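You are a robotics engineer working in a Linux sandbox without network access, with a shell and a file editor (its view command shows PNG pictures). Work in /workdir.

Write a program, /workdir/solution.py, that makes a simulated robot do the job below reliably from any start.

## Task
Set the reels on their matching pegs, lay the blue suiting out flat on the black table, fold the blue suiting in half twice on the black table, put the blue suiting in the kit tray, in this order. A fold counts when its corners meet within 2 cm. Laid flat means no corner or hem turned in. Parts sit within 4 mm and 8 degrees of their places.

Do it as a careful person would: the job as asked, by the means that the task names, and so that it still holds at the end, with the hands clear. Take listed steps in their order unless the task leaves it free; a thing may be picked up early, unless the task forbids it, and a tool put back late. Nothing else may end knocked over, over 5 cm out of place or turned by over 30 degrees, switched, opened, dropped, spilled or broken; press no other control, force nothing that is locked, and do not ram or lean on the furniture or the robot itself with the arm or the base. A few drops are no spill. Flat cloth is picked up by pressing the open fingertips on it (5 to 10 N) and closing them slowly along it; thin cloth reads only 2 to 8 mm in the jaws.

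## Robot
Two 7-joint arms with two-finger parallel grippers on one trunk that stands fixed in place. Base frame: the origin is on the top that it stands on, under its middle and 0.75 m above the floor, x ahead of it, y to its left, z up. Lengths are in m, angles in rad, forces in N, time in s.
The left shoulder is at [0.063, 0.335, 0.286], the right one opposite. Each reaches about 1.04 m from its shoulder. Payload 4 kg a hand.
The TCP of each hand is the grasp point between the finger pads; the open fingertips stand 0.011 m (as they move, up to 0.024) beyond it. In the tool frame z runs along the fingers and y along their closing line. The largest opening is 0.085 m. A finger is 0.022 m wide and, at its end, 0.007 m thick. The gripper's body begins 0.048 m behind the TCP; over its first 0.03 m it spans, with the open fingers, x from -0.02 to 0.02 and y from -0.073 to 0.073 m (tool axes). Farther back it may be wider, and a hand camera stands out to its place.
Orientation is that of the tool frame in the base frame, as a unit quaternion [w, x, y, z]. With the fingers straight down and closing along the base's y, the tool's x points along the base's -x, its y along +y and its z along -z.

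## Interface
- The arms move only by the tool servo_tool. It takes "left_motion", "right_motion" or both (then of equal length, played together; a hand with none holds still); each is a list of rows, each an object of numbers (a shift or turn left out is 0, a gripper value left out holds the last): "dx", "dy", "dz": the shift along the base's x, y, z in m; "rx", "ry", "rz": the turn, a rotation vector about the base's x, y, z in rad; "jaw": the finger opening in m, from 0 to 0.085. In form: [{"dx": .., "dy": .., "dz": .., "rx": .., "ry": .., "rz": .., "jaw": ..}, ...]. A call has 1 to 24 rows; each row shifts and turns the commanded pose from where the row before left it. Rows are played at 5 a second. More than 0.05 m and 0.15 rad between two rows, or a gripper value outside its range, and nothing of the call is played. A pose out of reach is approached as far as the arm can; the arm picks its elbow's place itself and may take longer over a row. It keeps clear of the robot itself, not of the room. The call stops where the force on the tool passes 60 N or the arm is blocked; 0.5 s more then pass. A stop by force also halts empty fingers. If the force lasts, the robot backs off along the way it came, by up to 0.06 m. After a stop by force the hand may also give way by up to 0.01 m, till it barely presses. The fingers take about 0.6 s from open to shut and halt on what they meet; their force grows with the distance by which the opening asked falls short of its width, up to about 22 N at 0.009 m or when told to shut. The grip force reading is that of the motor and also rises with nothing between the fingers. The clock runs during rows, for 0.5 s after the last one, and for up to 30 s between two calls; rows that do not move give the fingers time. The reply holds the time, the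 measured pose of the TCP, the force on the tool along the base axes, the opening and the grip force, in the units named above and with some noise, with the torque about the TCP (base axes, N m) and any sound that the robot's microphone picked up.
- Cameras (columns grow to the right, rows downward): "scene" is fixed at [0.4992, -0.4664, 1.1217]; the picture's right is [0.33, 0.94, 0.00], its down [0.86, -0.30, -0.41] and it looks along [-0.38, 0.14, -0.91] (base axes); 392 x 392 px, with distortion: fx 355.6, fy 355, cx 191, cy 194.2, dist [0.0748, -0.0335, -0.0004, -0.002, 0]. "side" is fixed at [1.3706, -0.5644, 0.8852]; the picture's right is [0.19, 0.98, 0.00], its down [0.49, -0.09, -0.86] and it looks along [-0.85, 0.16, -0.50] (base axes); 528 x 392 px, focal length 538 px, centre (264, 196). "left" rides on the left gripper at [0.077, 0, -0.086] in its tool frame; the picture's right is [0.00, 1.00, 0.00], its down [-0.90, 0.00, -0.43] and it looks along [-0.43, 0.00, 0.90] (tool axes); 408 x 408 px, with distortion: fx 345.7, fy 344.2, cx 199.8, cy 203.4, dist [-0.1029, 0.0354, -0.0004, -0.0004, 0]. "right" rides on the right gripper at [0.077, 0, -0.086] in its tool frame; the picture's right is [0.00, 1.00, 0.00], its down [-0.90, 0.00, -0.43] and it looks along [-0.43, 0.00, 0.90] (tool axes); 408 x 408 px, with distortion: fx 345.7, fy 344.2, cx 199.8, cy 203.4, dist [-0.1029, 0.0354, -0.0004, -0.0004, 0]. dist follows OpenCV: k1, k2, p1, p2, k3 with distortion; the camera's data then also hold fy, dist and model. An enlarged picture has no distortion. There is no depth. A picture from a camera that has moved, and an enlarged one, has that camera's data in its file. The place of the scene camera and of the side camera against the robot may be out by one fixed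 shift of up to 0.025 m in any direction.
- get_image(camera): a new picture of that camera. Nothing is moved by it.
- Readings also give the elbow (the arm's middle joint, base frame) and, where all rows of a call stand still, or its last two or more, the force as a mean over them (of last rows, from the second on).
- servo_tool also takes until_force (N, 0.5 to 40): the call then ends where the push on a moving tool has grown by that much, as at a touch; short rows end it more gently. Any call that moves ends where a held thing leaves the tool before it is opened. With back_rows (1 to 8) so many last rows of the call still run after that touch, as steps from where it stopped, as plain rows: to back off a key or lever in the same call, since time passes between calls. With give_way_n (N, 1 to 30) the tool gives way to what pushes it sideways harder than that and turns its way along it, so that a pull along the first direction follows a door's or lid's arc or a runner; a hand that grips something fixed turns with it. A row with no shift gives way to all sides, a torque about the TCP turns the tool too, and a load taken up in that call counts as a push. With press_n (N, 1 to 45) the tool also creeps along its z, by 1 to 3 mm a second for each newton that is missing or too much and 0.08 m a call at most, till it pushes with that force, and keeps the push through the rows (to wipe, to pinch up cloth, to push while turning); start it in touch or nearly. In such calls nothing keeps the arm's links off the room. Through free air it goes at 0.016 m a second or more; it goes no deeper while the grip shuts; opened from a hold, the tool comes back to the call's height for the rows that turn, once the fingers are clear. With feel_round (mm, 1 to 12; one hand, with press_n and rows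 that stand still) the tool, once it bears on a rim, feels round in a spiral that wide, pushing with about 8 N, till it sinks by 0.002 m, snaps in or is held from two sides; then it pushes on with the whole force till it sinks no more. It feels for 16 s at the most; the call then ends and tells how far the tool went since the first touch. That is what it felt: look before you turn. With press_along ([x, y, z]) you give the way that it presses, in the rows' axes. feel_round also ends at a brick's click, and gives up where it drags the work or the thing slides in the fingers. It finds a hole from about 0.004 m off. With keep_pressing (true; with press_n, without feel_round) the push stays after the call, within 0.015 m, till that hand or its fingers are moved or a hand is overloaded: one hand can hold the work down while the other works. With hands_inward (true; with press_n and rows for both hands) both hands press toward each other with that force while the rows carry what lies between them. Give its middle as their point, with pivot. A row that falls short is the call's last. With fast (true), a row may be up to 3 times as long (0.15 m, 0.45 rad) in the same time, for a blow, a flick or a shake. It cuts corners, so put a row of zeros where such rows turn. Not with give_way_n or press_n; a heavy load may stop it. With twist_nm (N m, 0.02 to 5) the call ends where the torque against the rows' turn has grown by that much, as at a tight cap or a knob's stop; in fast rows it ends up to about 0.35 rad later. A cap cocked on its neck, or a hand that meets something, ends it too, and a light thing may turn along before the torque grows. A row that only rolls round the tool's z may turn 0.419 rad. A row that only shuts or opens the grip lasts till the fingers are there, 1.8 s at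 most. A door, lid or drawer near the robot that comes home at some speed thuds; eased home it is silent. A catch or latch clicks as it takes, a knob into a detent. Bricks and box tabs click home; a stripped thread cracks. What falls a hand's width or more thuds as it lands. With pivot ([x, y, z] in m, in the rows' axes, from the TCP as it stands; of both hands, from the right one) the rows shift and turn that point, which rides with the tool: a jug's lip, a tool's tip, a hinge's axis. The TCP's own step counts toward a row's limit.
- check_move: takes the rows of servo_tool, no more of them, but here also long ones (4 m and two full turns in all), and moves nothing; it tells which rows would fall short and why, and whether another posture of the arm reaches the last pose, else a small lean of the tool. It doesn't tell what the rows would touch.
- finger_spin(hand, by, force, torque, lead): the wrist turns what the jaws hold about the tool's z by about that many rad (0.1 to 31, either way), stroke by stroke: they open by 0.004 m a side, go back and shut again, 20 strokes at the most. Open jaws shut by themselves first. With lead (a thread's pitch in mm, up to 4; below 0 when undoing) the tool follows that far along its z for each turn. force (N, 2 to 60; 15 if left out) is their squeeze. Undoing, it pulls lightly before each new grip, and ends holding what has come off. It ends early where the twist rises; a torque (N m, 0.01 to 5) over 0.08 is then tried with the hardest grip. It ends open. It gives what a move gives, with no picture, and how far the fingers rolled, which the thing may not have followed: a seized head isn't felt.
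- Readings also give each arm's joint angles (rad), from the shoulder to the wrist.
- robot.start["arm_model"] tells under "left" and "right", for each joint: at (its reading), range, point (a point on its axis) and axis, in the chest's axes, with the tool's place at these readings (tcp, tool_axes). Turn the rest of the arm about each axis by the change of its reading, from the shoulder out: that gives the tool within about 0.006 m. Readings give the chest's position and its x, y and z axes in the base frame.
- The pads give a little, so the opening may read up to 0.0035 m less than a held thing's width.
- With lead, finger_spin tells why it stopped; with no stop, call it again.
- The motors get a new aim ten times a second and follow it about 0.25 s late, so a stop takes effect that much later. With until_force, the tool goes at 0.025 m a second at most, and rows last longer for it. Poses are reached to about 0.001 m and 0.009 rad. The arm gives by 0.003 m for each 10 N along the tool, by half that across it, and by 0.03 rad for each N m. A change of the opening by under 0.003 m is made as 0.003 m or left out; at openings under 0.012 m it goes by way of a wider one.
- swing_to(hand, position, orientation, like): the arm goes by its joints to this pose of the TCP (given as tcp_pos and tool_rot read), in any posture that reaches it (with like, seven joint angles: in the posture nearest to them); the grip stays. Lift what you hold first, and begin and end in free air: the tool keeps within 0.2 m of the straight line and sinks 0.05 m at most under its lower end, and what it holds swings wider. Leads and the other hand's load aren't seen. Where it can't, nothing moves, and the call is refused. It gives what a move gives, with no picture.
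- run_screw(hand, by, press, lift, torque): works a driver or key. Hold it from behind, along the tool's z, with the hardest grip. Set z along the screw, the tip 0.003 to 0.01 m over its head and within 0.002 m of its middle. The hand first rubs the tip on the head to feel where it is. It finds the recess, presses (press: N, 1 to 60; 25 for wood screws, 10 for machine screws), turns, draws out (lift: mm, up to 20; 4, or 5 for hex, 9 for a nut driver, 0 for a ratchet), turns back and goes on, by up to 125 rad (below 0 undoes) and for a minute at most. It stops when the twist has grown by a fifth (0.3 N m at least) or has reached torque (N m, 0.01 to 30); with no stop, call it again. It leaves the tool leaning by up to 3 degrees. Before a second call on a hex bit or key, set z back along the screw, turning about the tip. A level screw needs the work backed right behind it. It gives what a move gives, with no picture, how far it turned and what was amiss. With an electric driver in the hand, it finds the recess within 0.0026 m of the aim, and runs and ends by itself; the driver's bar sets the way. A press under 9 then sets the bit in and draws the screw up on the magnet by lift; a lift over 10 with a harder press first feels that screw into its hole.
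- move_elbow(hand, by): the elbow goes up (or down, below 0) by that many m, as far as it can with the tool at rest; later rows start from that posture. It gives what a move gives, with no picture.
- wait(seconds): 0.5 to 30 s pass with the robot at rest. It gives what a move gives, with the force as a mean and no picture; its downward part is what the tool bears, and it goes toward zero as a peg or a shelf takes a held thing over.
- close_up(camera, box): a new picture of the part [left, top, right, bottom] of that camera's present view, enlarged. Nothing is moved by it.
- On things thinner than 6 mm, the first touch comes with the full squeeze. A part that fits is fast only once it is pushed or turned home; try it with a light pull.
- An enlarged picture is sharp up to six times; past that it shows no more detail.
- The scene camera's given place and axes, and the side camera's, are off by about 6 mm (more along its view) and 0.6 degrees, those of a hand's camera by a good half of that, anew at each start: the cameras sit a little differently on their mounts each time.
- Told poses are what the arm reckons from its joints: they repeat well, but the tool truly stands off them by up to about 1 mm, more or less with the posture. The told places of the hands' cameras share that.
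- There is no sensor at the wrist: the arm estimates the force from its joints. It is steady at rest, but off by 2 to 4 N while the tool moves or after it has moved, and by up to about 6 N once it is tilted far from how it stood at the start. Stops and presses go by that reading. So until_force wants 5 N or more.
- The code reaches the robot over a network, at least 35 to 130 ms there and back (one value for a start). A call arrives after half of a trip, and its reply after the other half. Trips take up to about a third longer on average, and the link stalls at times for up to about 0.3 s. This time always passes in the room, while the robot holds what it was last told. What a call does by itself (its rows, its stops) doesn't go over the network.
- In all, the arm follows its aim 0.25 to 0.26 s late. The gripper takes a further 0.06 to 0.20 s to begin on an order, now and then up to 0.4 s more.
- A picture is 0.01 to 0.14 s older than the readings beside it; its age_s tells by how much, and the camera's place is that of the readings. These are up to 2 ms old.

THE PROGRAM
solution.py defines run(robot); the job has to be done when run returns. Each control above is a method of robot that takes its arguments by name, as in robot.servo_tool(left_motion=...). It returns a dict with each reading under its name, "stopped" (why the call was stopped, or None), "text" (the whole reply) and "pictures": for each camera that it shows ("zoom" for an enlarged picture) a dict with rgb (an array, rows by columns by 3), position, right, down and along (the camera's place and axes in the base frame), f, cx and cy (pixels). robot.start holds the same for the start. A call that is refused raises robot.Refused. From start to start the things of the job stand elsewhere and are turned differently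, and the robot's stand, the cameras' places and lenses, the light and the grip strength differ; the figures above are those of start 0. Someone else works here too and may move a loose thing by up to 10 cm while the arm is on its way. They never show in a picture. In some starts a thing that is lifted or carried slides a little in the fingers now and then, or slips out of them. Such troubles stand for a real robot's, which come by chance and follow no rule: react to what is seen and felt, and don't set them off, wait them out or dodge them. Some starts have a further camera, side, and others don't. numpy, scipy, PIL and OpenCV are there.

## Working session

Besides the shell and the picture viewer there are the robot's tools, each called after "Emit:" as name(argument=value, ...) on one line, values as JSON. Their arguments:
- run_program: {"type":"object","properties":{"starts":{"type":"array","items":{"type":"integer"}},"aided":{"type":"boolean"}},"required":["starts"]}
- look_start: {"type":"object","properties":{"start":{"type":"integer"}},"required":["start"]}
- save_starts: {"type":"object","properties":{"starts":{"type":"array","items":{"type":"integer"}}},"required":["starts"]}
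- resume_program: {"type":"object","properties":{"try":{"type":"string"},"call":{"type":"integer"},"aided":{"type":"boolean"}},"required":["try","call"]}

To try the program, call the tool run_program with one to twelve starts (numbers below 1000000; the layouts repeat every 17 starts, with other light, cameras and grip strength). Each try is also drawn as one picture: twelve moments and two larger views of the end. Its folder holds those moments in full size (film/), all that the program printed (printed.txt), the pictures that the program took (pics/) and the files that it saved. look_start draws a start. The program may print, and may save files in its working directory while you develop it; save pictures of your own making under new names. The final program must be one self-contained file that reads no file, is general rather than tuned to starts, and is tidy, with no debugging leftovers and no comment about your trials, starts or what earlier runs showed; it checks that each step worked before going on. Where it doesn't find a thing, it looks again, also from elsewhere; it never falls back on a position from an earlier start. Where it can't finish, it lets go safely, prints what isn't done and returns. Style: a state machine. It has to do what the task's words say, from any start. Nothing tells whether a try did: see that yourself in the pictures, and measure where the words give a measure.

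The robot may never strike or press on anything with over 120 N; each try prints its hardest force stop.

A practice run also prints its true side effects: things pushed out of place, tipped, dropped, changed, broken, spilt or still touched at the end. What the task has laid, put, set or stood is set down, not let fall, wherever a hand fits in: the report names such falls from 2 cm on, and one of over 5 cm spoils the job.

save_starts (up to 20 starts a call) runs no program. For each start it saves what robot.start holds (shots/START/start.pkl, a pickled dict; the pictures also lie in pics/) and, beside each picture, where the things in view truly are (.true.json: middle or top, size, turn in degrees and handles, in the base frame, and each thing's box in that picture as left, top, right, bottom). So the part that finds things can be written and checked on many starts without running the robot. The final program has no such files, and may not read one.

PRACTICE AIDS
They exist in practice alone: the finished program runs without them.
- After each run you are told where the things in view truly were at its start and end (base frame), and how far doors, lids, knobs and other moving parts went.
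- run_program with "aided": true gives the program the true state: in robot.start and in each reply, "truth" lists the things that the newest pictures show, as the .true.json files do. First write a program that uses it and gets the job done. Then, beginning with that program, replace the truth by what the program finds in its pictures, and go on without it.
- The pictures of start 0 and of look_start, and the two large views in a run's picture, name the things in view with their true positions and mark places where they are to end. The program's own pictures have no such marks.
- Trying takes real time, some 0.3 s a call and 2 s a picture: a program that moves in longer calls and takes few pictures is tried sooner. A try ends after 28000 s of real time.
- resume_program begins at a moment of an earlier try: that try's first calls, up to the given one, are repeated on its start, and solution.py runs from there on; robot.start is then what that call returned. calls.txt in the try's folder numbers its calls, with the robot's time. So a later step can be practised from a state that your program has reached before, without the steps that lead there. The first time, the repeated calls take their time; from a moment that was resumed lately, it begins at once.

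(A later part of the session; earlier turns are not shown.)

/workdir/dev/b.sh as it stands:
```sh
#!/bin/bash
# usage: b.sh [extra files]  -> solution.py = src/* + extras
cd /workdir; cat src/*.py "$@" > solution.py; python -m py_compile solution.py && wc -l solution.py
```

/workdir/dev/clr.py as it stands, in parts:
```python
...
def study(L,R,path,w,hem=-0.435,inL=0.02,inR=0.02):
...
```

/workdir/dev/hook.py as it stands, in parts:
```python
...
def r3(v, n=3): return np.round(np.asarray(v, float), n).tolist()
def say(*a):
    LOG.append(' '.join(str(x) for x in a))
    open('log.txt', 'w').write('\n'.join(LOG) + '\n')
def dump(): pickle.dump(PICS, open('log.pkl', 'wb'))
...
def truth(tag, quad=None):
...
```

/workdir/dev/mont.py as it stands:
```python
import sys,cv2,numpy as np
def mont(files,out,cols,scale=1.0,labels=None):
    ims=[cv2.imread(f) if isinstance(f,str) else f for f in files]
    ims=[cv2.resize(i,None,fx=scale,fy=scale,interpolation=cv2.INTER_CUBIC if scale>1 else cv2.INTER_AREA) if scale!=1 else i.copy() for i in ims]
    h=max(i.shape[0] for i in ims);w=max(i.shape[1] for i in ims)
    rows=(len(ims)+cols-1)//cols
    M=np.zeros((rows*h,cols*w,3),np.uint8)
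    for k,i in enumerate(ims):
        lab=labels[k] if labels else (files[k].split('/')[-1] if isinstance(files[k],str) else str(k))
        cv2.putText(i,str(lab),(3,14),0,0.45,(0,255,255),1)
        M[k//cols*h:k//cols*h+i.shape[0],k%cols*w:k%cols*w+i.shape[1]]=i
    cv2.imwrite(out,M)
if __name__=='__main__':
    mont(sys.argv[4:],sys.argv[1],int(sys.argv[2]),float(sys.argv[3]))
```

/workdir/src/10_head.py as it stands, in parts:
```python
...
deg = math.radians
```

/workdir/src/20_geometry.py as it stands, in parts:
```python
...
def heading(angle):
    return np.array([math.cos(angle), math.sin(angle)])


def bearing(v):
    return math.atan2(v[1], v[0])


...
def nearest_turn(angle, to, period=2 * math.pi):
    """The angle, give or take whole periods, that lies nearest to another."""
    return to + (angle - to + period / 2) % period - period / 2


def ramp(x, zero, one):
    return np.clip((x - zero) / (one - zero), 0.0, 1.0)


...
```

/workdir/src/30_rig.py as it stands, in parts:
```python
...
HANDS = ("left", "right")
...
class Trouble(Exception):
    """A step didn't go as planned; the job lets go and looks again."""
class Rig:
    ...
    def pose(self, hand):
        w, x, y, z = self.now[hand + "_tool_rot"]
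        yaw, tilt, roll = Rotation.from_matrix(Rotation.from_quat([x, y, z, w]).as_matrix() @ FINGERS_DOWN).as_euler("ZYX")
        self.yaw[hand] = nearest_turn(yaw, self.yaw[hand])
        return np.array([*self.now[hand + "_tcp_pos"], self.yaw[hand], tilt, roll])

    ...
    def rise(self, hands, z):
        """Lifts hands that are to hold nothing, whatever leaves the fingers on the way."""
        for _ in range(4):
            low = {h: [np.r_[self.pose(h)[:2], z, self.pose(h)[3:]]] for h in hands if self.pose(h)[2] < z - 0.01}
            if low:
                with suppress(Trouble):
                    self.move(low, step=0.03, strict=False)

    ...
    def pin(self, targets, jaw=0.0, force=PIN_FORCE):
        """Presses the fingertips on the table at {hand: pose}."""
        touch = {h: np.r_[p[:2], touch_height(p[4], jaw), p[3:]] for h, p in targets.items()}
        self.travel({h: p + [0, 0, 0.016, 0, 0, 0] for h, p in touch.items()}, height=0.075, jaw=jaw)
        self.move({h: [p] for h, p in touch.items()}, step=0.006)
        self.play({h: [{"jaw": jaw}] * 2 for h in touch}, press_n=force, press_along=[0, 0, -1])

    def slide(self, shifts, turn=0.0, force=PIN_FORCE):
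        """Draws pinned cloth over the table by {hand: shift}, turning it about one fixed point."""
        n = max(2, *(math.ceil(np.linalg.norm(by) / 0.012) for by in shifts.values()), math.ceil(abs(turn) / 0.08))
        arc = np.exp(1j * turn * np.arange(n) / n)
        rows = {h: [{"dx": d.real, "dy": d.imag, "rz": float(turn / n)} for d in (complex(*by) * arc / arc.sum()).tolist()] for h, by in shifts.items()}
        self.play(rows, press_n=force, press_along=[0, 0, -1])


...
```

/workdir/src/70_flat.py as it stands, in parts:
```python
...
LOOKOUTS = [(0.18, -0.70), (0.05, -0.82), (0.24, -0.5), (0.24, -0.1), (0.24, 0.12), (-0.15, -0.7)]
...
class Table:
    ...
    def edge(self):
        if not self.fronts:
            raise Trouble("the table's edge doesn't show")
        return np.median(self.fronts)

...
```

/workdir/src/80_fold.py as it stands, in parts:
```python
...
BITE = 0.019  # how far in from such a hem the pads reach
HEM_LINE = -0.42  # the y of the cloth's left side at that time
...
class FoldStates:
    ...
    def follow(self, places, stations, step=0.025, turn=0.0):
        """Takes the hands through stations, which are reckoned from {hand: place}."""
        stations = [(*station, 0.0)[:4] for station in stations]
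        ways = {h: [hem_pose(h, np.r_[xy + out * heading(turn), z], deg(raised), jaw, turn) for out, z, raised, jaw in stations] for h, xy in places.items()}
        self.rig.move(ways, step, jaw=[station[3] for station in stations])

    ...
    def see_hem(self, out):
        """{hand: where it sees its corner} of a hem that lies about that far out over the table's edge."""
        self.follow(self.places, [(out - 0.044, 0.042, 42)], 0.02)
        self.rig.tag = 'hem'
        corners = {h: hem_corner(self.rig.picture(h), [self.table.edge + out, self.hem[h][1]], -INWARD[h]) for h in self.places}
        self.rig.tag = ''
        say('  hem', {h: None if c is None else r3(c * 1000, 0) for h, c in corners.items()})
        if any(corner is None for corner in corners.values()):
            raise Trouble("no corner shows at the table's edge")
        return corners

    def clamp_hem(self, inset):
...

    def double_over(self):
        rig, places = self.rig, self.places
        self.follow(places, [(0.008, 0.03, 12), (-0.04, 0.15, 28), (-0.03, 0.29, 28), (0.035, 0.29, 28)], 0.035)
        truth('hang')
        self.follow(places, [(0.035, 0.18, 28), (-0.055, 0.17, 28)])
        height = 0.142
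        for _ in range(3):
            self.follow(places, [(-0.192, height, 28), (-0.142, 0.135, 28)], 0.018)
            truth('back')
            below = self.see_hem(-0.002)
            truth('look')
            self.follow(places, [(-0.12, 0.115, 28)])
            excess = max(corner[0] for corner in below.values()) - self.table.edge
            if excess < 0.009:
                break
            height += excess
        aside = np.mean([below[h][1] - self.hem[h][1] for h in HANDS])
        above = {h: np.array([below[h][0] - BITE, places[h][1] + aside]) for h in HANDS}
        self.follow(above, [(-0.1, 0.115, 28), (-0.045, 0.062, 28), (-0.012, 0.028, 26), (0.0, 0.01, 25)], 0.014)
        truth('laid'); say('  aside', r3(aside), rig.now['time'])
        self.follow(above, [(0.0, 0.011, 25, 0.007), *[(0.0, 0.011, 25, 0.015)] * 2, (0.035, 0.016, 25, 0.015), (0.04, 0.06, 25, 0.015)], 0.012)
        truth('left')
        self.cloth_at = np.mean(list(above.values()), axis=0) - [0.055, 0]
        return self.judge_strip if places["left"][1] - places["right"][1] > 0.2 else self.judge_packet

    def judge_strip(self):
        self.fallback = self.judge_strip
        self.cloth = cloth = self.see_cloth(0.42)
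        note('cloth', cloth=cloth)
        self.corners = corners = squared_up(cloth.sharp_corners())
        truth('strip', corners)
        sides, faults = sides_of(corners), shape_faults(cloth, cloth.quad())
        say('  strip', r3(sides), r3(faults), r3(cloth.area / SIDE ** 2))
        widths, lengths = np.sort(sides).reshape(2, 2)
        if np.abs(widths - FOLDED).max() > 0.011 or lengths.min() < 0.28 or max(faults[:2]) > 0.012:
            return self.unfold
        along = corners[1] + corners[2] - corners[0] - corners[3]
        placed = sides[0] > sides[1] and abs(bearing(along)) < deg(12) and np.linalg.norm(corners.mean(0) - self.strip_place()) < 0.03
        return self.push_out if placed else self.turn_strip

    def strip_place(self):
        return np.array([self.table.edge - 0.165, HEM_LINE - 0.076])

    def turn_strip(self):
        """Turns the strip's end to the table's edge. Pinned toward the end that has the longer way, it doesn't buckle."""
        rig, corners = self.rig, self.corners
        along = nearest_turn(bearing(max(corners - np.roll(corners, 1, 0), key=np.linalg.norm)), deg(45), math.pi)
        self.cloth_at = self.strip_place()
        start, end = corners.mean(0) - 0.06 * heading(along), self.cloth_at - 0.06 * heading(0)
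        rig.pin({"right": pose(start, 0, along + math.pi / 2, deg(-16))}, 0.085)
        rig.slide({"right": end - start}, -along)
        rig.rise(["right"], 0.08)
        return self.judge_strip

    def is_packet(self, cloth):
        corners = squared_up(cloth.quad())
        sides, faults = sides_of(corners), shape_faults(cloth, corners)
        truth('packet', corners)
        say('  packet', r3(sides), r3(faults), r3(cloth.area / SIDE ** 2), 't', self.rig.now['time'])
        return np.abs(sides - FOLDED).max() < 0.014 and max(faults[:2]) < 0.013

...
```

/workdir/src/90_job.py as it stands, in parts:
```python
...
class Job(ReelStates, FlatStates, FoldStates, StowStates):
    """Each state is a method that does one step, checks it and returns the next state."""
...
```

```bash
cd /workdir && cat src/50_tray_vision.py; ls runs | tail -12; cat runs/051*/log.txt; cat runs/050*/log.txt; cat dev/snaps.py dev/seq.sh dev/points.py
```

```text
# ---------------------------------------------------------------- seeing the tray, its pegs and the reels

TRAY_SIZE = np.array([0.29, 0.23])  # toward the row of pegs, and along it
TRAY_RIM, TRAY_FLOOR = 0.022, 0.005
PEG_ROW, PEG_PITCH, PEG_COUNT = 0.111, 0.055, 4  # the row lies that far from the tray's middle
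DISC_RADIUS = 0.024  # the coloured disc under each peg
REEL_RADIUS, REEL_HEIGHT, BORE_RADIUS = 0.0175, 0.052, 0.0035
REEL_TOP = TRAY_FLOOR + REEL_HEIGHT


def shades(rgb):
    return np.log(np.asarray(rgb, np.float32) + 10)


def tint(rgb):
    """Colour without brightness."""
    s = shades(rgb)
    return np.stack([s[..., 0] - s[..., 1], s[..., 2] - s[..., 1]], -1)


def band_mean(image, mask):
    return cv2.filter2D(image, -1, mask.astype(np.float32) / mask.sum(), borderType=cv2.BORDER_REPLICATE)


class Tray:
    """The tray's middle, and the way from there to its row of pegs."""

    def __init__(self, centre, angle):
        self.centre, self.out = np.asarray(centre, float), heading(angle)
        self.along = left_of(self.out)

    def place(self, out, along):
        return self.centre + np.multiply.outer(out, self.out) + np.multiply.outer(along, self.along)

    def local(self, points):
        return (np.asarray(points) - self.centre) @ np.array([self.out, self.along]).T

    def floor_at(self, point):
        return TRAY_FLOOR if (np.abs(self.local(point)) < TRAY_SIZE / 2).all() else 0.0

    @property
    def bed(self):
        """The middle of the compartment that is free for the cloth."""
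        return self.place(-0.03, 0.0)

    @property
    def pegs(self):
        return self.place(PEG_ROW, (np.arange(PEG_COUNT) - (PEG_COUNT - 1) / 2) * PEG_PITCH)

    def fitted(self, numbers, points):
        """The tray moved so that the pegs of these numbers stand at these points."""
        old, new = self.pegs[numbers] @ [1, 1j], np.asarray(points) @ [1, 1j]
        turn = np.exp(1j * np.angle(np.vdot(old - old.mean(), new - new.mean()) + 1e-12))
        centre = new.mean() + (self.centre @ [1, 1j] - old.mean()) * turn
        return Tray([centre.real, centre.imag], bearing(self.out) + np.angle(turn))


def find_tray(picture, near, size):
    """Looks for the tray's light rim on the dark table; its coloured end is the one with the pegs."""
    view = TopView(picture, near, size, TRAY_RIM, 0.003)
    light = np.where(view.seen, shades(view.rgb).mean(-1), np.median(shades(view.rgb)[view.seen]))
    warm = np.where(view.seen, np.clip(tint(view.rgb) @ [1, -1], -0.2, 0.6), 0)
    woody = (np.minimum(light, np.percentile(light, 85)) + warm).astype(np.float32)
    x, y = np.mgrid[-68:69, -68:69] * view.step
    best = (0.45, None, None)
    for angle in np.arange(0, math.pi, deg(2)):
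        c, s = heading(angle)
        beyond = np.maximum(np.abs(c * x + s * y) - TRAY_SIZE[0] / 2, np.abs(c * y - s * x) - TRAY_SIZE[1] / 2)
        kernel = np.clip(-beyond / view.step, -1, 1) * (np.abs(beyond) < 0.007)
        kernel = np.where(kernel > 0, kernel / kernel[kernel > 0].sum(), -kernel / kernel[kernel < 0].sum())
        score = cv2.filter2D(woody, -1, kernel.astype(np.float32), borderType=cv2.BORDER_REPLICATE)
        if score.max() > best[0]:
            best = (score.max(), view.points(np.unravel_index(score.argmax(), score.shape)), angle)
    if best[1] is None:
        return None
    return max((Tray(best[1], best[2] + turn) for turn in (0, math.pi)), key=lambda t: np.ptp(disc_tints(picture, t), axis=0).sum())


def colours_at(picture, points):
    """The colours that a picture shows at points; nan outside of it."""
    u, v = np.moveaxis(project(picture, points), -1, 0)
    rgb = np.asarray(picture["rgb"], np.float32)
    return np.stack([ndimage.map_coordinates(rgb[..., k], [v, u], order=1, cval=np.nan) for k in range(3)], -1)


def lifted(points, z):
    return np.concatenate([points, np.broadcast_to(z, points.shape[:-1])[..., None]], -1)


def spokes(count):
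    return np.array([heading(a) for a in np.arange(count) * 2 * math.pi / count])


def disc_tints(picture, tray):
    """The discs' colours, taken near their rims, which stay in sight around a reel."""
    ring = tray.pegs[:, None] + (DISC_RADIUS - 0.003) * spokes(32)
    return np.ma.masked_invalid(tint(colours_at(picture, lifted(ring, TRAY_FLOOR)))).mean(1).filled(0.0)


def fit_circle(picture, centre, radius, z, slack):
    """The centre of a level circle within slack of a guess, or None if too little of its rim shows."""
    rays, step = spokes(72), 0.0002
    ticks = np.arange(-slack, slack + step / 2, step)
    shifts = np.stack(np.meshgrid(ticks, ticks), -1).reshape(-1, 2)
    for reach in (slack, 0.001):
        offsets = np.arange(-reach - 0.0016, reach + 0.0017, step)
        profile = shades(colours_at(picture, lifted(centre + rays[:, None] * (radius + offsets)[:, None], z)))
        change = np.nan_to_num(ndimage.gaussian_filter(profile, (0.7, 2, 0), order=(0, 1, 0), mode=("wrap", "nearest", "nearest")))
        edge = np.linalg.norm(change - 0.7 * change.mean(-1, keepdims=True), axis=-1)  # shadows count for less
        if reach == slack:
            cells = (shifts @ rays.T - offsets[0]) / step
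            votes = ndimage.map_coordinates(np.sqrt(edge), [np.broadcast_to(np.arange(len(rays)), cells.shape), cells], order=1)
            centre = centre + shifts[votes.sum(1).argmax()]
    off = offsets[4:-4][edge[:, 4:-4].argmax(1)]
    on_rim = (np.abs(off - np.median(off)) < 0.0008) & (np.abs(off) < 0.0015)
    model = np.c_[rays, np.ones(len(rays))]
    for _ in range(3):
        if on_rim.mean() < 0.4:
            return None
        fit = np.linalg.lstsq(model[on_rim], off[on_rim], rcond=None)[0]
        on_rim = np.abs(off - model @ fit) < 0.0006
    return centre + fit[:2]


def find_reels(picture, near, size, z=REEL_TOP, contrast=0.45):
    """The centres of standing reels: light round tops with a dark bore."""
    view = TopView(picture, near, size, z)
    light = blur(shades(view.rgb).mean(-1), 0.8)
    face = np.min([ndimage.shift(light, r / view.step * ray, order=1, mode="nearest") for r in (0.0065, 0.009) for ray in spokes(10)], axis=0)
    score = blur(face - light, 0.8) * view.seen
    patch = np.moveaxis(np.mgrid[-22:23, -22:23], 0, -1) * 0.00025
    radii = (BORE_RADIUS - 0.0015, BORE_RADIUS + 0.0017, REEL_RADIUS - 0.006, REEL_RADIUS - 0.0018, REEL_RADIUS + 0.0018)
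    reels = []
    for peak in np.argwhere((score == ndimage.maximum_filter(score, 15)) & (score > contrast / 2)):
        centre, high, low = view.points(peak), face[tuple(peak)], light[tuple(peak)]
        for _ in range(2):
            shade = shades(colours_at(picture, lifted(centre + patch, z))).mean(-1)
            dark = np.nan_to_num(ramp(shade, 0.8 * high + 0.2 * low, 0.5 * (high + low))) * (np.linalg.norm(patch, axis=-1) < 0.0055)
            centre = centre + np.tensordot(dark, patch, 2) / (dark.sum() + 1e-6)
        bore, lip, top, rim, beyond = (shades(colours_at(picture, lifted(centre + r * spokes(24), z))) for r in radii)
        edge, unevenness = (np.median(np.nan_to_num(np.linalg.norm(rim - other, axis=1))) for other in (beyond, top))
        size = math.sqrt(dark.sum() / math.pi) * 0.00025
        if np.percentile((lip - bore).mean(1), 10) > contrast and edge > max(0.25, 2 * unevenness) and abs(size - BORE_RADIUS) < 0.001:
            reels.append(centre)
    return reels


def thread_tints(picture, reel, reels):
    """Colour samples of the thread, from that part of a reel's side that the camera sees."""
    eye = np.asarray(picture["position"])
    turns = bearing(eye[:2] - reel) + np.linspace(-0.7, 0.7, 9)
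    side = np.array([[*(reel + (REEL_RADIUS - 0.002) * heading(a)), z] for a in turns for z in np.linspace(0.014, 0.048, 12)])
    on_top = eye[:2] + (side[:, :2] - eye[:2]) * (REEL_TOP - eye[2]) / (side[:, 2:] - eye[2])
    clear = np.all([np.linalg.norm(on_top - c, axis=1) > REEL_RADIUS + 0.003 for c in reels], axis=0)
    tints = tint(colours_at(picture, side[clear]))
    return tints[np.isfinite(tints).all(1)]


def fit_mount(sightings):
    """How a hand's camera sits on its mount, so that all its sightings of a thing agree.

    Takes, for each thing, a list of (picture, point at which it shows the thing)."""
    groups = [[(p, project(p, point), point[2]) for p, point in seen] for seen in sightings if len(seen) > 1]

    def misfit(mount):
        places = [np.array([on_level(remounted(p, mount), uv, z) for p, uv, z in group]) for group in groups]
        apart = np.concatenate([(p - p.mean(0)).ravel() / 0.0004 for p in places])
        return np.r_[apart / (1 + apart ** 2) ** 0.25, mount[:3] / 0.003, mount[3:] / deg(0.4)]

    return least_squares(lambda milli: misfit(milli / 1000), np.zeros(6), diff_step=1e-3).x / 1000 if groups else np.zeros(6)


class TraySurvey:
    """What several pictures of one hand's camera tell: its mount, the tray and the standing reels."""

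    def __init__(self, pictures, near):
        trays = [find_tray(p, near, 0.6) for p in pictures]
        self.tray = trays[0]
        if self.tray is None or any(t and np.linalg.norm(t.centre - self.tray.centre) > 0.025 for t in trays):
            raise Trouble("the tray isn't where it was")
        discs, reels = [[] for _ in range(PEG_COUNT)], []
        for picture, tray in zip(pictures, trays):
            for k, peg in enumerate(tray.pegs if tray and tray.out @ self.tray.out > 0.9 else []):
                centre = fit_circle(picture, peg, DISC_RADIUS, TRAY_FLOOR, 0.005)
                discs[k] += [] if centre is None else [(picture, np.r_[centre, TRAY_FLOOR])]
            for centre in find_reels(picture, self.tray.centre, 0.56):
                known = [r for r in reels if np.linalg.norm(r[0][1][:2] - centre) < 0.02]
                reels += [] if known else [[]]
                (known or reels)[-1].append((picture, self.at_true_height(picture, centre)))
        reels = sorted((r for r in reels if len(r) > 1), key=len, reverse=True)[:PEG_COUNT]
        self.mount = fit_mount(reels + discs)
        self.reels = [self.place(r) for r in reels]
        pegs = {k: self.place(d) for k, d in enumerate(discs) if len(d) > 1}
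        pegs.update({k: r for k, p in enumerate(self.tray.pegs) for r in self.reels if np.linalg.norm(r - p) < 0.014})
        if len(pegs) < 2:
            raise Trouble("the pegs don't show")
        self.tray = self.tray.fitted(list(pegs), list(pegs.values()))
        pictures = [remounted(p, self.mount) for p in pictures]
        self.disc_tints = disc_tints(pictures[0], self.tray)
        self.threads = [np.concatenate([thread_tints(p, r, self.reels) for p in pictures]) for r in self.reels]

    def at_true_height(self, picture, centre):
        z = self.tray.floor_at(centre) + REEL_HEIGHT
        return np.r_[on_level(picture, project(picture, [*centre, REEL_TOP]), z), z]

    def place(self, sightings):
        return np.median([on_level(remounted(p, self.mount), project(p, point), point[2]) for p, point in sightings], axis=0)

    def match(self, discs):
        """{peg number: place of the reel of its colour}. Thread is duller than the paint."""
        wanted = 0.4 * np.median(discs, axis=0) + 0.6 * discs
        cost = np.zeros((len(self.reels), PEG_COUNT))
        for k, (reel, thread) in enumerate(zip(self.reels, self.threads)):
            cost[k] = ((np.median(thread, axis=0) - wanted) ** 2).sum(1) if len(thread) >= 15 else 0.0
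            cost[k] -= 0.05 * (np.linalg.norm(self.tray.pegs - reel, axis=1) < 0.006)
        return {int(peg): self.reels[k] for k, peg in zip(*linear_sum_assignment(cost))}
042_start430
042_start431
042_start432
043_start305
044_start305
045_start305
046_start305
047_start6
048_start305
049_start305
050_start305
051_start305
   T [[369, -709, 1], [369, -709, 0], [371, -416, 0], [363, -419, 1]] 0.013 [-0.3, 0.3, 7.3] [0.14, 0.11, 0.13] 0.0857 [0.298, -0.691, 0.016, 1.57, 0.441, -0.002] 160.7
   T [[251, -731, 3], [252, -731, 0], [395, -470, 0], [386, -469, 1]] 0.014 [3.8, -0.6, 10.1] [-0.04, -0.04, -0.07] 0.086 [0.2, -0.68, 0.015, 1.047, 0.443, -0.012] 163.1
   T [[137, -689, 2], [138, -690, 0], [392, -535, 0], [385, -530, 1]] 0.014 [1.8, -2.0, 6.3] [-0.06, -0.2, -0.13] 0.086 [0.118, -0.619, 0.015, 0.527, 0.437, -0.01] 165.5
   T [[58, -591, 3], [58, -591, 0], [356, -590, 0], [353, -582, 1]] 0.013 [0.9, 1.6, 7.3] [0.38, 0.25, -0.12] 0.086 [0.076, -0.524, 0.015, 0.007, 0.438, 0.006] 168.2
   T [[59, -591, 1], [59, -592, 0], [356, -590, 0], [353, -582, 1]] 0.013 [0.5, 0.3, -2.7] [-0.01, 0.29, -0.16] 0.0851 [0.077, -0.525, 0.08, 0.006, 0.438, 0.01] 170.2
look 6 open 0.51 top 0.013 [[59, -591, 1], [59, -592, 0], [356, -590, 0], [353, -582, 1]]
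[0.293, 0.144, 0.296, 0.14]
  untwist right [-1.49, 0.48, -0.97, 1.12, 0.59, 1.96, -2.45] [-0.84, 0.34, 0.19, 1.15, 0.2, 1.82, -2.08]
look 1 open 0.99 top 0.008 [[354, -730, 0], [65, -754, 0], [36, -462, 1], [329, -443, 0]]
  quad [0.29, 0.287, 0.292, 0.29] [0.004, 0.004, 0.0] area 0.958 margin 0.02
  FLAT
   T flat [[65, -754, 0], [354, -730, 0], [329, -443, 0], [36, -462, 1]] open 0.99 top 0.008 seen-true [[4, 0], [-1, 2], [1, 0], [3, -4]]
  edge [0.3796, 0.3792] 97.7
   T pushed [[111, -711, 0], [398, -711, -10], [398, -422, -10], [108, -418, 1]] open 0.98 top 0.007 
  hem {'left': [396.0, -419.0], 'right': [401.0, -712.0]}
   T open [[111, -711, 0], [398, -711, -10], [398, -422, -10], [108, -418, 1]] open 0.98 top 0.007 
   T gripped [[111, -711, 0], [404, -709, 3], [401, -422, 7], [108, -418, 1]] open 0.98 top 0.007 
  gaps [0.0017, 0.0017] [[2.3, -0.9, 1.6], [-0.2, -0.6, 1.1]] 123.2
   T hang [[403, -708, 17], [429, -709, 300], [423, -423, 303], [407, -417, 14]] open 0.17 top 0.304 R [26, -1, 283] L [16, -6, 289]
   T back [[369, -709, 0], [253, -709, 145], [247, -422, 148], [371, -416, 5]] open 0.54 top 0.149 
  hem {'left': [365.0, -417.0], 'right': [368.0, -711.0]}
   T look [[369, -709, 0], [344, -709, 57], [339, -423, 57], [371, -416, 5]] open 0.5 top 0.059 
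   T laid [[369, -709, 0], [365, -708, 19], [357, -422, 24], [371, -416, 5]] open 0.5 top 0.024 R [-4, 1, 19] L [-14, -6, 19]
  aside 0.002 138.8
   T left [[369, -709, 0], [368, -709, 1], [363, -419, 1], [371, -416, 0]] open 0.5 top 0.013 R [-1, 0, 1] L [-8, -3, 1]
look 7 open 0.5 top 0.013 [[368, -709, 1], [369, -709, 0], [371, -416, 0], [363, -419, 1]]
   T strip [[369, -709, 0], [368, -709, 1], [363, -419, 1], [371, -416, 0]] open 0.5 top 0.013 R [-1, 0, 1] L [-8, -3, 1]
  strip [0.142, 0.29, 0.148, 0.299] [0.003, 0.003, 0.001] 0.49
look 8 open 0.48 top 0.017 [[84, -576, 1], [88, -577, 0], [352, -555, 0], [348, -547, 1]]
   T strip [[88, -577, 0], [84, -576, 1], [348, -547, 1], [352, -555, 0]] open 0.48 top 0.017 R [-4, 1, 1] L [-4, 8, 1]
  strip [0.265, 0.144, 0.294, 0.138] [0.008, 0.002, 0.025] 0.453
{'judge_spread': 1, 'gauge_camera': 1, 'push_out': 1, 'take_hem': 1, 'double_over': 1, 'judge_strip': 2, 'turn_strip': 1, '<lambda>': 1} 172.2 1.38 times; it has an f, cx and cy of its own
# usage: snaps.py cols scale rundir [tags]
import sys,pickle,glob,numpy as np
sys.path.insert(0,'/workdir/dev')
from mont import mont
ims=[];lab=[]
for r in sys.argv[3].split(','):
  for k,e in enumerate(pickle.load(open(glob.glob('/workdir/runs/%s*/log.pkl'%r)[0],'rb'))):
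    if e.get('tag') and (len(sys.argv)<5 or e['tag'] in sys.argv[4].split(',')):
        ims.append(np.ascontiguousarray((255*(e['pic']['rgb']/255)**0.7).astype(np.uint8)[...,::-1])); lab.append('%s.%d %s %s'%(r[-3:],k,e['tag'],e['cam']))
mont(ims,'/workdir/view/a.png',int(sys.argv[1]),float(sys.argv[2]),lab)
#!/bin/bash
# usage: seq.sh run : one line per start of what happened
for d in /workdir/runs/$1_*; do echo -n "${d##*start}: "; awk '/^variant/{printf "[%s%s] ",$3,$5} /^look/{o=$4} /  quad/{printf "%s ", o} /  pull/{printf "P "} /FLAT/{printf "FLAT "} /  spread/{printf ($6=="True"||$7=="True")?"W ":"s "} /^[a-z_]+: /{printf "<%s> ",$0} /  strip \[/&&!/T/{printf "strip "} /  packet \[/&&!/T/{printf "packet "} END{printf "t=%s",$NF}' $d/log.txt; echo; done
# usage: points.py run pattern : call numbers of the looks that precede lines matching pattern
import sys,glob,pickle,re
for r in sorted(glob.glob('/workdir/runs/%s*'%sys.argv[1])):
    L=pickle.load(open(r+'/log.pkl','rb')); calls=[l.split() for l in open(r+'/calls.txt')]
    k=None; out=[]
    for l in open(r+'/log.txt'):
        if l.startswith('look'): k=int(l.split()[1])
        if re.search(sys.argv[2],l): n=L[k]['n']; out.append((k,n,calls[n-1][1],calls[n-1][3]))
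    if out: print(r.split('/')[-1],out)
```

```bash
cd /workdir && python - <<'EOF'
import re
p='src/80_fold.py'; s=open(p).read()
old=s[s.index('    def strip_place(self):'):s.index('    def is_packet')]
new='''    def strip_place(self):
        return np.array([self.table.edge - 0.175, HEM_LINE - 0.105])

    def turn_strip(self):
        """Turns the strip's end to the table's edge. Pinned across the end that has the longer way, it doesn't buckle."""
        rig, corners = self.rig, self.corners
        along = nearest_turn(bearing(max(corners - np.roll(corners, 1, 0), key=np.linalg.norm)), deg(45), math.pi)
        self.cloth_at = self.strip_place()
        start, end = corners.mean(0) - 0.128 * heading(along), self.cloth_at - 0.128 * heading(0)
        rig.pin({"right": pose(start, 0, along, deg(25))}, 0.085)
        rig.slide({"right": end - start}, -along)
        rig.rise(["right"], 0.08)
        return self.judge_strip

'''
s=s.replace(old,new)
open(p,'w').write(s)
EOF
cat > dev/x16.py <<'EOF'
def run(robot):
    global TIME_LIMIT, LOOKOUTS
    TIME_LIMIT = 380; LOOKOUTS = LOOKOUTS[:2]
    job = Job(robot); job.fallback = job.judge_strip; job.table.fronts = [0.3796] * 9; job.cloth_at = np.array([0.3, -0.56])
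    Job.recover = Job.survey_tray = Job.unfold = lambda self: None
    try: job.run()
    finally:
        say(dict(job.visits), job.rig.now['time'], job.rig.now['text'][:100])
        dump()
EOF
dev/b.sh dev/hook.py dev/x16.py
```

```text
1477 solution.py
```

Emit:
resume_program(try="050_start305", call=68, aided=true)

```text
start 305: the program ran to its end; ended at 204 s after 28 calls; force stops 0; side effects: suiting blue is still touched; picture: runs/052_start305/film.png
truly, at the start (base frame, m): kit tray middle [0.234, -0.107, 0.02], turned 1.0 degrees; cream thread reel middle [0.286, -0.176, 0.031], turned 1.0 degrees; teal thread reel middle [0.18, -0.17, 0.031], turned 1.0 degrees; orange thread reel middle [0.192, -0.088, 0.031], turned 1.0 degrees; purple thread reel middle [0.29, -0.094, 0.031], turned 1.0 degrees; blue suiting middle [0.037, -0.708, 0.012], its own corners [[-0.043, -0.736, 0.0], [-0.028, -0.631, 0.0], [0.005, -0.647, 0.034], [0.156, -0.796, 0.0]], 35% lying open; black table top [-0.057, -0.129, 0.0], turned 90.0 degrees; kit tray top [0.235, -0.137, 0.005], turned 1.0 degrees
truly, at the end (base frame, m): kit tray middle [0.234, -0.107, 0.02], turned 1.0 degrees; cream thread reel middle [0.286, -0.176, 0.031], turned 1.0 degrees; teal thread reel middle [0.18, -0.17, 0.031], turned 1.0 degrees; orange thread reel middle [0.192, -0.088, 0.031], turned 1.0 degrees; purple thread reel middle [0.29, -0.094, 0.031], turned 1.0 degrees; blue suiting middle [0.288, -0.492, 0.01], its own corners [[0.352, -0.559, 0.0], [0.351, -0.56, 0.001], [0.347, -0.562, 0.061], [0.345, -0.554, 0.06]], 24% lying open; black table top [-0.057, -0.129, 0.0], turned 90.0 degrees; kit tray top [0.235, -0.137, 0.005], turned 1.0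 degrees
double_over: no corner shows at the table's edge
not done: set the reels on their pegs; lay the suiting flat; fold it twice; put it in the tray
```

```bash
cd /workdir && cat runs/052*/log.txt; python dev/snaps.py 4 0.8 052 hem
```

```text
look 1 open 0.5 top 0.013 [[368, -709, 1], [369, -709, 0], [371, -416, 0], [363, -419, 1]]
   T strip [[368, -709, 1], [369, -709, 0], [371, -416, 0], [363, -419, 1]] open 0.5 top 0.013 R [1, 0, -1] L [8, 3, -1]
  strip [0.142, 0.289, 0.148, 0.299] [0.004, 0.003, 0.002] 0.489
look 2 open 0.51 top 0.014 [[61, -606, 1], [61, -606, 0], [358, -591, 0], [354, -583, 1]]
   T strip [[61, -606, 1], [61, -606, 0], [358, -591, 0], [354, -583, 1]] open 0.51 top 0.014 R [0, 0, -1] L [4, -8, -1]
  strip [0.292, 0.144, 0.292, 0.141] [0.004, 0.005, 0.002] 0.48
   T pushed [[113, -571, 1], [113, -572, 0], [400, -565, -21], [399, -557, -18]] open 0.51 top 0.014 
  hem {'left': [397.0, -417.0], 'right': [405.0, -570.0]}
   T open [[113, -571, 1], [113, -572, 0], [400, -565, -21], [399, -557, -18]] open 0.51 top 0.014 
   T gripped [[114, -572, 1], [114, -573, 0], [409, -562, 7], [408, -554, 9]] open 0.51 top 0.014 
  gaps [0.002, 0.0017] [[3.7, -1.0, 2.8], [1.6, -0.1, 5.1]] 192.8
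   T hang [[426, -558, 16], [434, -561, 16], [433, -561, 302], [431, -553, 302]] open 0.07 top 0.305 R [8, -3, 0] L [2, -8, 0]
   T back [[351, -559, 0], [350, -560, 1], [256, -562, 149], [254, -554, 149]] open 0.25 top 0.152 
  hem {'left': None, 'right': [354.0, -562.0]}
{'judge_strip': 2, 'turn_strip': 1, 'push_out': 1, 'take_hem': 1, 'double_over': 1, '<lambda>': 1} 203.4 taken
```

View /workdir/view/a.png

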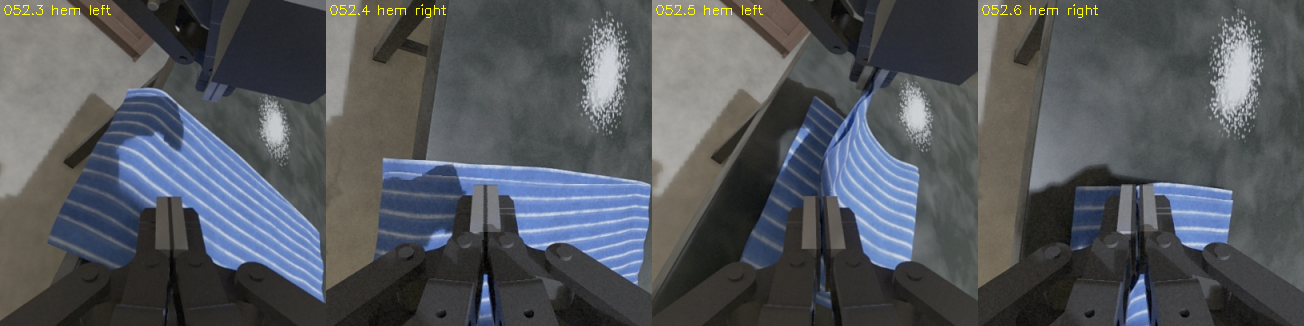

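```bash
cd /workdir && python - <<'EOF'
p='src/80_fold.py'; s=open(p).read()
s=s.replace('''        if any(corner is None for corner in corners.values()):
            raise Trouble("no corner shows at the table's edge")
        return corners
''','''        shifts = [corner - self.hem[h] for h, corner in corners.items() if corner is not None]
        if not shifts:
            raise Trouble("no corner shows at the table's edge")
        return {h: self.hem[h] + shifts[0] if corner is None else corner for h, corner in corners.items()}
''')
old=s[s.index('    def double_over(self):'):s.index('    def judge_strip')]
new='''    def double_over(self):
        rig, places = self.rig, self.places
        first = places["left"][1] - places["right"][1] > 0.2
        self.follow(places, [(0.008, 0.03, 12), (-0.04, 0.15, 28), (-0.03, 0.29, 28), (0.035, 0.29, 28)], 0.035)
        truth('hang')
        self.follow(places, [(0.035, 0.18, 28), (-0.055, 0.17, 28)])
        back, height = -0.188 if first else -0.17, 0.142
        for _ in range(3):
            self.follow(places, [(back, height, 28), (-0.142, 0.135, 28)], 0.018)
            truth('back')
            below = self.see_hem(-0.002)
            truth('look')
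            self.follow(places, [(-0.12, 0.115, 28)])
            excess = max(corner[0] for corner in below.values()) - self.table.edge
            if excess < 0.009:
                break
            height += excess
        aside = np.mean([below[h][1] - self.hem[h][1] for h in HANDS])
        above = {h: np.array([below[h][0] - BITE, places[h][1] + aside]) for h in HANDS}
        raised = 25 + 8 * ramp(self.table.edge - below["left"][0], 0.005, 0.025)  # keeps the knuckles off the table
        self.follow(above, [(-0.1, 0.115, 28), (-0.045, 0.062, 28), (-0.012, 0.028, raised), (0.0, 0.01, raised)], 0.014)
        truth('laid'); say('  aside', r3(aside), rig.now['time'], [rig.now[h + '_ft_force'] for h in HANDS])
        self.follow(above, [(0.0, 0.011, raised, 0.007), *[(0.0, 0.011, raised, 0.015)] * 2, (0.035, 0.016, raised, 0.015), (0.04, 0.06, raised, 0.015)], 0.012)
        truth('left')
        self.cloth_at = np.mean(list(above.values()), axis=0) - [0.055, 0]
        return self.judge_strip if first else self.judge_packet

'''
s=s.replace(old,new)
open(p,'w').write(s)
EOF
dev/b.sh dev/hook.py dev/x16.py
```

```text
1480 solution.py
```

Emit:
resume_program(try="050_start305", call=68, aided=true)

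```text
start 305: the program ran to its end; ended at 245 s after 50 calls; force stops 0; side effects: none; picture: runs/053_start305/film.png
truly, at the start (base frame, m): kit tray middle [0.234, -0.107, 0.02], turned 1.0 degrees; cream thread reel middle [0.286, -0.176, 0.031], turned 1.0 degrees; teal thread reel middle [0.18, -0.17, 0.031], turned 1.0 degrees; orange thread reel middle [0.192, -0.088, 0.031], turned 1.0 degrees; purple thread reel middle [0.29, -0.094, 0.031], turned 1.0 degrees; blue suiting middle [0.037, -0.708, 0.012], its own corners [[-0.043, -0.736, 0.0], [-0.028, -0.631, 0.0], [0.005, -0.647, 0.034], [0.156, -0.796, 0.0]], 35% lying open; black table top [-0.057, -0.129, 0.0], turned 90.0 degrees; kit tray top [0.235, -0.137, 0.005], turned 1.0 degrees
truly, at the end (base frame, m): kit tray middle [0.234, -0.107, 0.02], turned 1.0 degrees; cream thread reel middle [0.286, -0.176, 0.031], turned 1.0 degrees; teal thread reel middle [0.18, -0.17, 0.031], turned 1.0 degrees; orange thread reel middle [0.192, -0.088, 0.031], turned 1.0 degrees; purple thread reel middle [0.29, -0.094, 0.031], turned 1.0 degrees; blue suiting middle [0.287, -0.489, 0.002], its own corners [[0.361, -0.556, 0.0], [0.359, -0.556, 0.001], [0.365, -0.55, 0.001], [0.364, -0.545, 0.004]], 26% lying open; black table top [-0.057, -0.129, 0.0], turned 90.0 degrees; kit tray top [0.235, -0.137, 0.005], turned 1.0 degrees
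not done: put it in the tray
```

```bash
cd /workdir; cat runs/053*/log.txt; python dev/snaps.py 4 0.8 053
```

```text
look 1 open 0.5 top 0.013 [[368, -709, 1], [369, -709, 0], [371, -416, 0], [363, -419, 1]]
   T strip [[368, -709, 1], [369, -709, 0], [371, -416, 0], [363, -419, 1]] open 0.5 top 0.013 R [1, 0, -1] L [8, 3, -1]
  strip [0.142, 0.289, 0.148, 0.299] [0.004, 0.003, 0.002] 0.489
look 2 open 0.51 top 0.014 [[64, -612, 1], [65, -612, 0], [360, -588, 0], [356, -580, 1]]
   T strip [[64, -612, 1], [65, -612, 0], [360, -588, 0], [356, -580, 1]] open 0.51 top 0.014 R [1, 0, -1] L [4, -8, -1]
  strip [0.293, 0.146, 0.293, 0.142] [0.005, 0.006, 0.002] 0.481
   T pushed [[116, -580, 1], [116, -581, 0], [397, -564, -25], [399, -555, -21]] open 0.51 top 0.014 
  hem {'left': [395.0, -416.0], 'right': [404.0, -570.0]}
   T open [[116, -580, 1], [116, -581, 0], [397, -564, -26], [398, -555, -21]] open 0.51 top 0.014 
   T gripped [[118, -581, 1], [119, -582, 0], [388, -561, 0], [409, -551, 8]] open 0.5 top 0.013 
  gaps [0.002, 0.002] [[3.2, -1.3, 1.7], [2.6, 0.1, 4.8]] 194.0
   T hang [[376, -556, 18], [425, -558, 18], [417, -561, 288], [431, -551, 305]] open 0.08 top 0.307 R [49, -2, 0] L [-14, -10, -17]
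   T back [[391, -558, -28], [397, -558, -22], [241, -561, 135], [255, -552, 152]] open 0.29 top 0.153 
  hem {'left': [390.0, -412.0], 'right': [398.0, -565.0]}
   T look [[395, -558, -27], [398, -559, -23], [335, -561, 43], [345, -551, 63]] open 0.26 top 0.063 
   T back [[385, -561, 0], [383, -561, 1], [241, -561, 135], [255, -552, 151]] open 0.29 top 0.152 
  hem {'left': [382.0, -414.0], 'right': [389.0, -565.0]}
   T look [[388, -561, 0], [386, -561, 1], [336, -560, 43], [346, -551, 62]] open 0.27 top 0.062 rel [[24, -3, -26], [22, -3, -26], [-28, -2, 16], [-18, 7, 36]] max 75
   T back [[353, -558, 0], [351, -557, 1], [239, -561, 134], [254, -551, 150]] open 0.25 top 0.152 
  hem {'left': None, 'right': [358.0, -561.0]}
   T look [[356, -558, 0], [354, -557, 1], [336, -562, 43], [346, -552, 62]] open 0.24 top 0.062 rel [[8, -1, -26], [6, 0, -26], [-12, -5, 16], [-2, 5, 36]] max 63
   T laid [[362, -555, 0], [360, -555, 1], [341, -552, 11], [354, -543, 28]] open 0.26 top 0.029 rel [[8, -4, -10], [6, -4, -9], [-13, -1, 1], [0, 8, 18]] max 31
  aside 0.009 224.7 [[4.4, 0.8, -2.0], [-0.1, -0.6, -2.1]]
   T left [[361, -556, 0], [359, -556, 1], [365, -550, 1], [364, -545, 4]] open 0.26 top 0.013 rel [[-1, -4, -2], [-3, -4, 0], [3, 2, 0], [2, 7, 2]] max 12
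look 11 open 0.26 top 0.013 [[361, -556, 0], [359, -556, 1], [365, -550, 1], [364, -545, 4]]
   T packet [[361, -556, 0], [359, -556, 1], [365, -550, 1], [364, -545, 4]] open 0.26 top 0.013 rel [[-1, -4, -2], [-3, -4, 0], [3, 2, 0], [2, 7, 2]] max 12
  packet [0.146, 0.145, 0.149, 0.146] [0.004, 0.003, 0.004] 0.247 t 238.2
{'judge_strip': 2, 'turn_strip': 1, 'push_out': 1, 'take_hem': 1, 'double_over': 1, 'judge_packet': 1, '<lambda>': 1} 244.7 2.58 times; it has an f, cx and cy of its own
```

View /workdir/view/a.png

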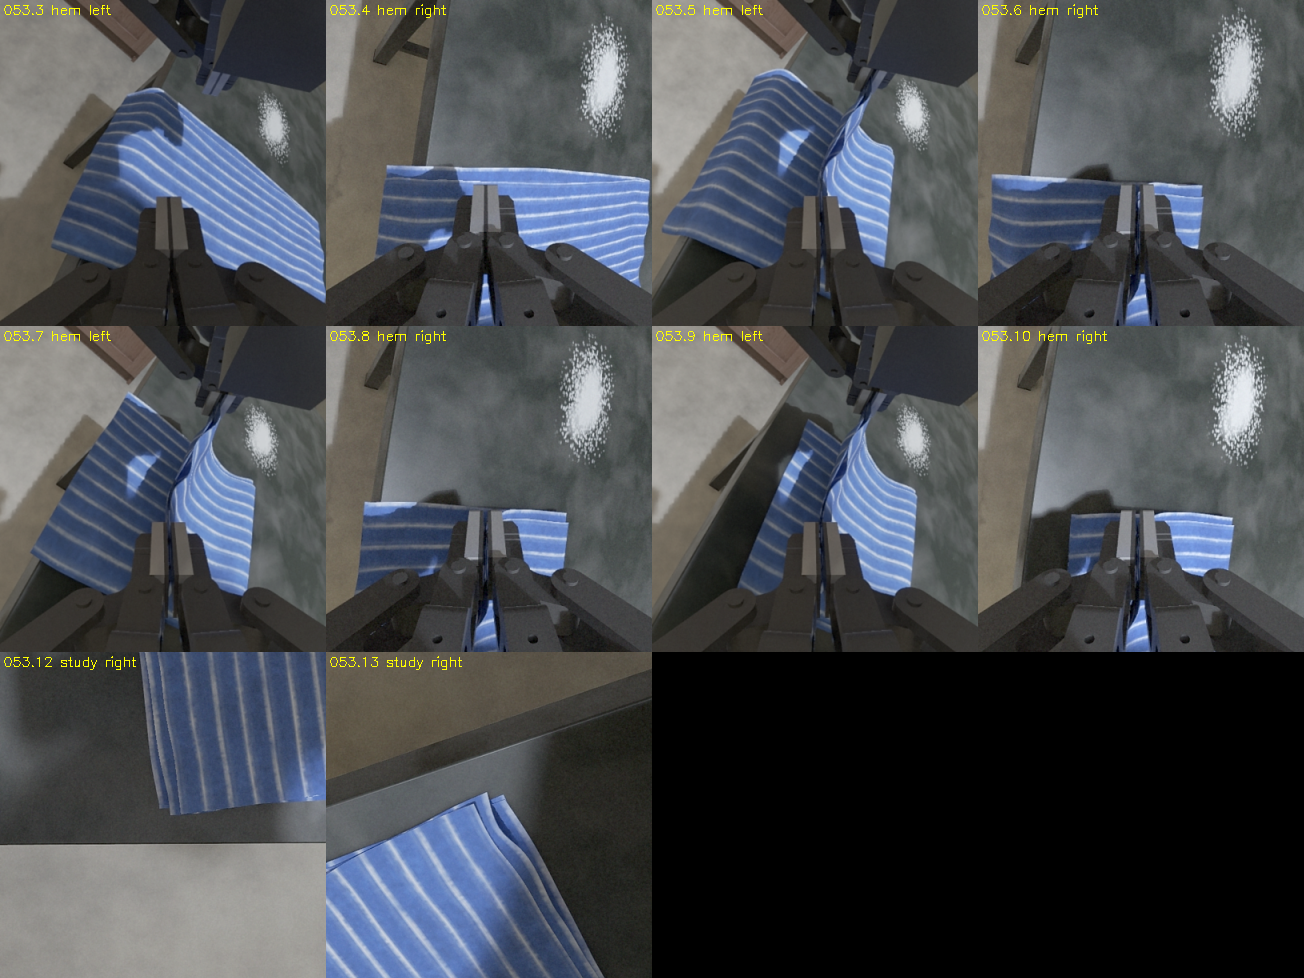

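```bash
cd /workdir && cat dev/clr.py
```

```text
import sys; sys.path.insert(0,'/workdir/dev')
from ik import *
E=0.3798; TIP=0.0245
def boxpts(x,y,z,n=5): return np.array([[a,b,c] for a in np.linspace(*x,n) for b in np.linspace(*y,n) for c in np.linspace(*z,n)])
def cyl(r,z0,z1,n=4): return np.array([[r*math.cos(a),r*math.sin(a),c] for a in np.arange(16)*math.pi/8 for c in np.linspace(z0,z1,n)])
def hand(jaw):
    g=jaw/2; tip=0.0245-0.0135*(jaw/0.085)**3
    return {'tip':np.vstack([boxpts((-.011,.011),(s*g,s*(g+.007)),(tip-.02,tip),3) for s in(-1,1)]),
     'fing':np.vstack([boxpts((-.012,.012),(s*g,s*(g+.018)),(tip-.045,tip-.03),3) for s in(-1,1)]),
     'knuck':boxpts((-.02,.02),(-.048-.3*jaw,.048+.3*jaw),(-.078,-.048)),'base':cyl(.04,-.13,-.078),
     'box':boxpts((-.061,-.03),(-.017,.017),(-.118,-.078)),'cam':boxpts((.03,.095),(-.022,.022),(-.11,-.075)),'wrist':cyl(.047,-.307,-.13,8)}
def axes(az,el,raised): return Rotation.from_rotvec([0,-deg(raised),0]).as_matrix()@tool_axes(pose((0,0),0,deg(az+90),0,deg(90-el)))
def dbox(P,lo,hi):
    d=np.maximum(np.array(lo)-P,P-np.array(hi)); return (np.linalg.norm(np.maximum(d,0),axis=1)+np.minimum(d.max(1),0)).min()
def pts(tip,A,jaw): 
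    T=np.array(tip)+A@[0.011,jaw/2,-(0.0245-0.0135*(jaw/0.085)**3)]; return T,{k:T+v@A.T for k,v in hand(jaw).items()}
def cam(T,A,h):
    s,c=math.sin(.444),math.cos(.444)
    return {**S['pictures'][h],'position':T+A@[.077,0,-.086],'right':A[:,1],'down':A@[-c,0,-s],'along':A@[-s,0,c]}
LIKE = {'left': [0.85, 1.35, 0, 0.9, -1.7, 1.0, 1.1], 'right': [-0.3, 1.2, 0, 1.1, 0.8, 1.6, -1.2]}
def study(L,R,path,w,hem=-0.435,inL=0.02,inR=0.02):
    q=dict(LIKE)
    for x,z,rl,rr,jaw in path:
        out='%6.3f %6.3f'%(x,z); P={}
        for h,(az,el),y,r,cy in (('left',L,hem-inL,rl,hem),('right',R,hem-w+inR,rr,hem-w)):
            A=axes(az,el,r); T,P[h]=pts((E+x,y,z),A,jaw)
            e,q[h]=ik(h,T,A,q[h],tries=1)
            d=min((dbox(v,(-1,-1,-.08),(E,1,0)),k) for k,v in P[h].items() if k!='tip'); dt=dbox(P[h]['tip'],(-1,-1,-.08),(E,1,0))
            tr=min(min(dbox(v,(0,-.272,0),(.368,0,.022)),dbox(v,(0,-.25,0),(.345,0,.057))) for v in P[h].values())
            out+=' | %s e%d q%s tip%d %s%d tray%d px%s'%(h[0],e*1000,np.round(q[h][[1,3,4,5]],1),dt*1000,d[1],d[0]*1000,tr*1000,project(cam(T,A,h),[E+.004,cy,0]).astype(int))
        a,b=(np.vstack(list(P[h].values())) for h in P)
        print(out,'hh%d'%(1000*np.linalg.norm(a[:,None]-b[None],axis=-1).min()))
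if __name__=='__main__':
    path=[(.05,-.008,0,0,.06),(.016,-.008,0,0,.06),(.018,0,0,0,0),(.015,.04,15,15,0),(-.03,.15,40,45,0),(.06,.29,40,45,0),(-.165,.14,40,45,0),(-.03,.065,45,58,0),(-.02,.055,45,58,0),(.014,.012,20,20,0.018)]
    for L in ((65,22),(68,26)):
        print(L); study(L,(30,10),path,0.148)
    study((65,22),(30,10),path[:3]+path[5:6],0.297)
```

```bash
cd /workdir && python - <<'EOF'
import sys; sys.path.insert(0,'dev')
from clr import *
path=[(0.004,-.028,0,0,.05),(0.004,-.036,0,0,.058),(-.046,.042,42,42,0),(-.066,.042,42,42,0),(-.066,.046,42,42,0),(-.03,.01,25,25,0),(-.05,.01,33,33,0),(-.05,.011,33,33,0.015),(-.015,.016,33,33,0.015),(-.05,.011,38,38,0.015)]
study((64,19),(27,18),path,0.146,-0.42)
EOF
```

```text
 0.004 -0.028 | l e0 q[ 1.6  0.5 -1.5  1.1] tip4 box12 tray40 px[186 356] | r e0 q[1.4 1.1 0.6 1.8] tip4 fing28 tray201 px[211 249] hh23
 0.004 -0.036 | l e0 q[ 1.6  0.5 -1.5  1.1] tip4 box7 tray41 px[197 366] | r e0 q[1.4 1.1 0.6 1.8] tip4 fing28 tray201 px[222 255] hh22
-0.046  0.042 | l e0 q[ 1.1  1.3 -1.9  0.6] tip37 knuck45 tray45 px[ 33 281] | r e0 q[0.8 1.9 0.7 1. ] tip38 fing56 tray198 px[ 58 210] hh28
-0.066  0.042 | l e0 q[ 1.1  1.4 -2.   0.6] tip37 knuck45 tray45 px[-11 256] | r e0 q[0.7 2.  0.7 0.9] tip38 fing56 tray197 px[  8 205] hh28
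-0.066  0.046 | l e0 q[ 1.1  1.4 -2.   0.6] tip41 knuck49 tray47 px[-12 258] | r e0 q[0.7 2.  0.7 0.9] tip42 fing60 tray199 px[  7 204] hh28
-0.030  0.010 | l e0 q[ 1.3  1.1 -1.7  0.8] tip4 knuck5 tray30 px[103 285] | r e0 q[1.  1.6 0.6 1.3] tip4 fing15 tray186 px[122 226] hh28
-0.050  0.010 | l e0 q[ 1.2  1.2 -1.8  0.7] tip4 knuck7 tray22 px[ 49 256] | r e0 q[0.9 1.8 0.6 1.1] tip5 fing19 tray181 px[ 63 219] hh28
-0.050  0.011 | l e0 q[ 1.2  1.2 -1.8  0.7] tip5 knuck10 tray28 px[ 25 256] | r e0 q[0.9 1.8 0.6 1.1] tip6 fing20 tray183 px[ 40 219] hh26
-0.015  0.016 | l e0 q[ 1.2  1.1 -1.7  0.7] tip10 fing17 tray40 px[101 307] | r e0 q[0.9 1.7 0.6 1.2] tip11 fing29 tray193 px[126 225] hh26
-0.050  0.011 | l e0 q[ 1.2  1.3 -1.9  0.6] tip6 knuck13 tray27 px[ 23 259] | r e0 q[0.8 1.9 0.7 1. ] tip6 fing23 tray185 px[ 39 218] hh26
```

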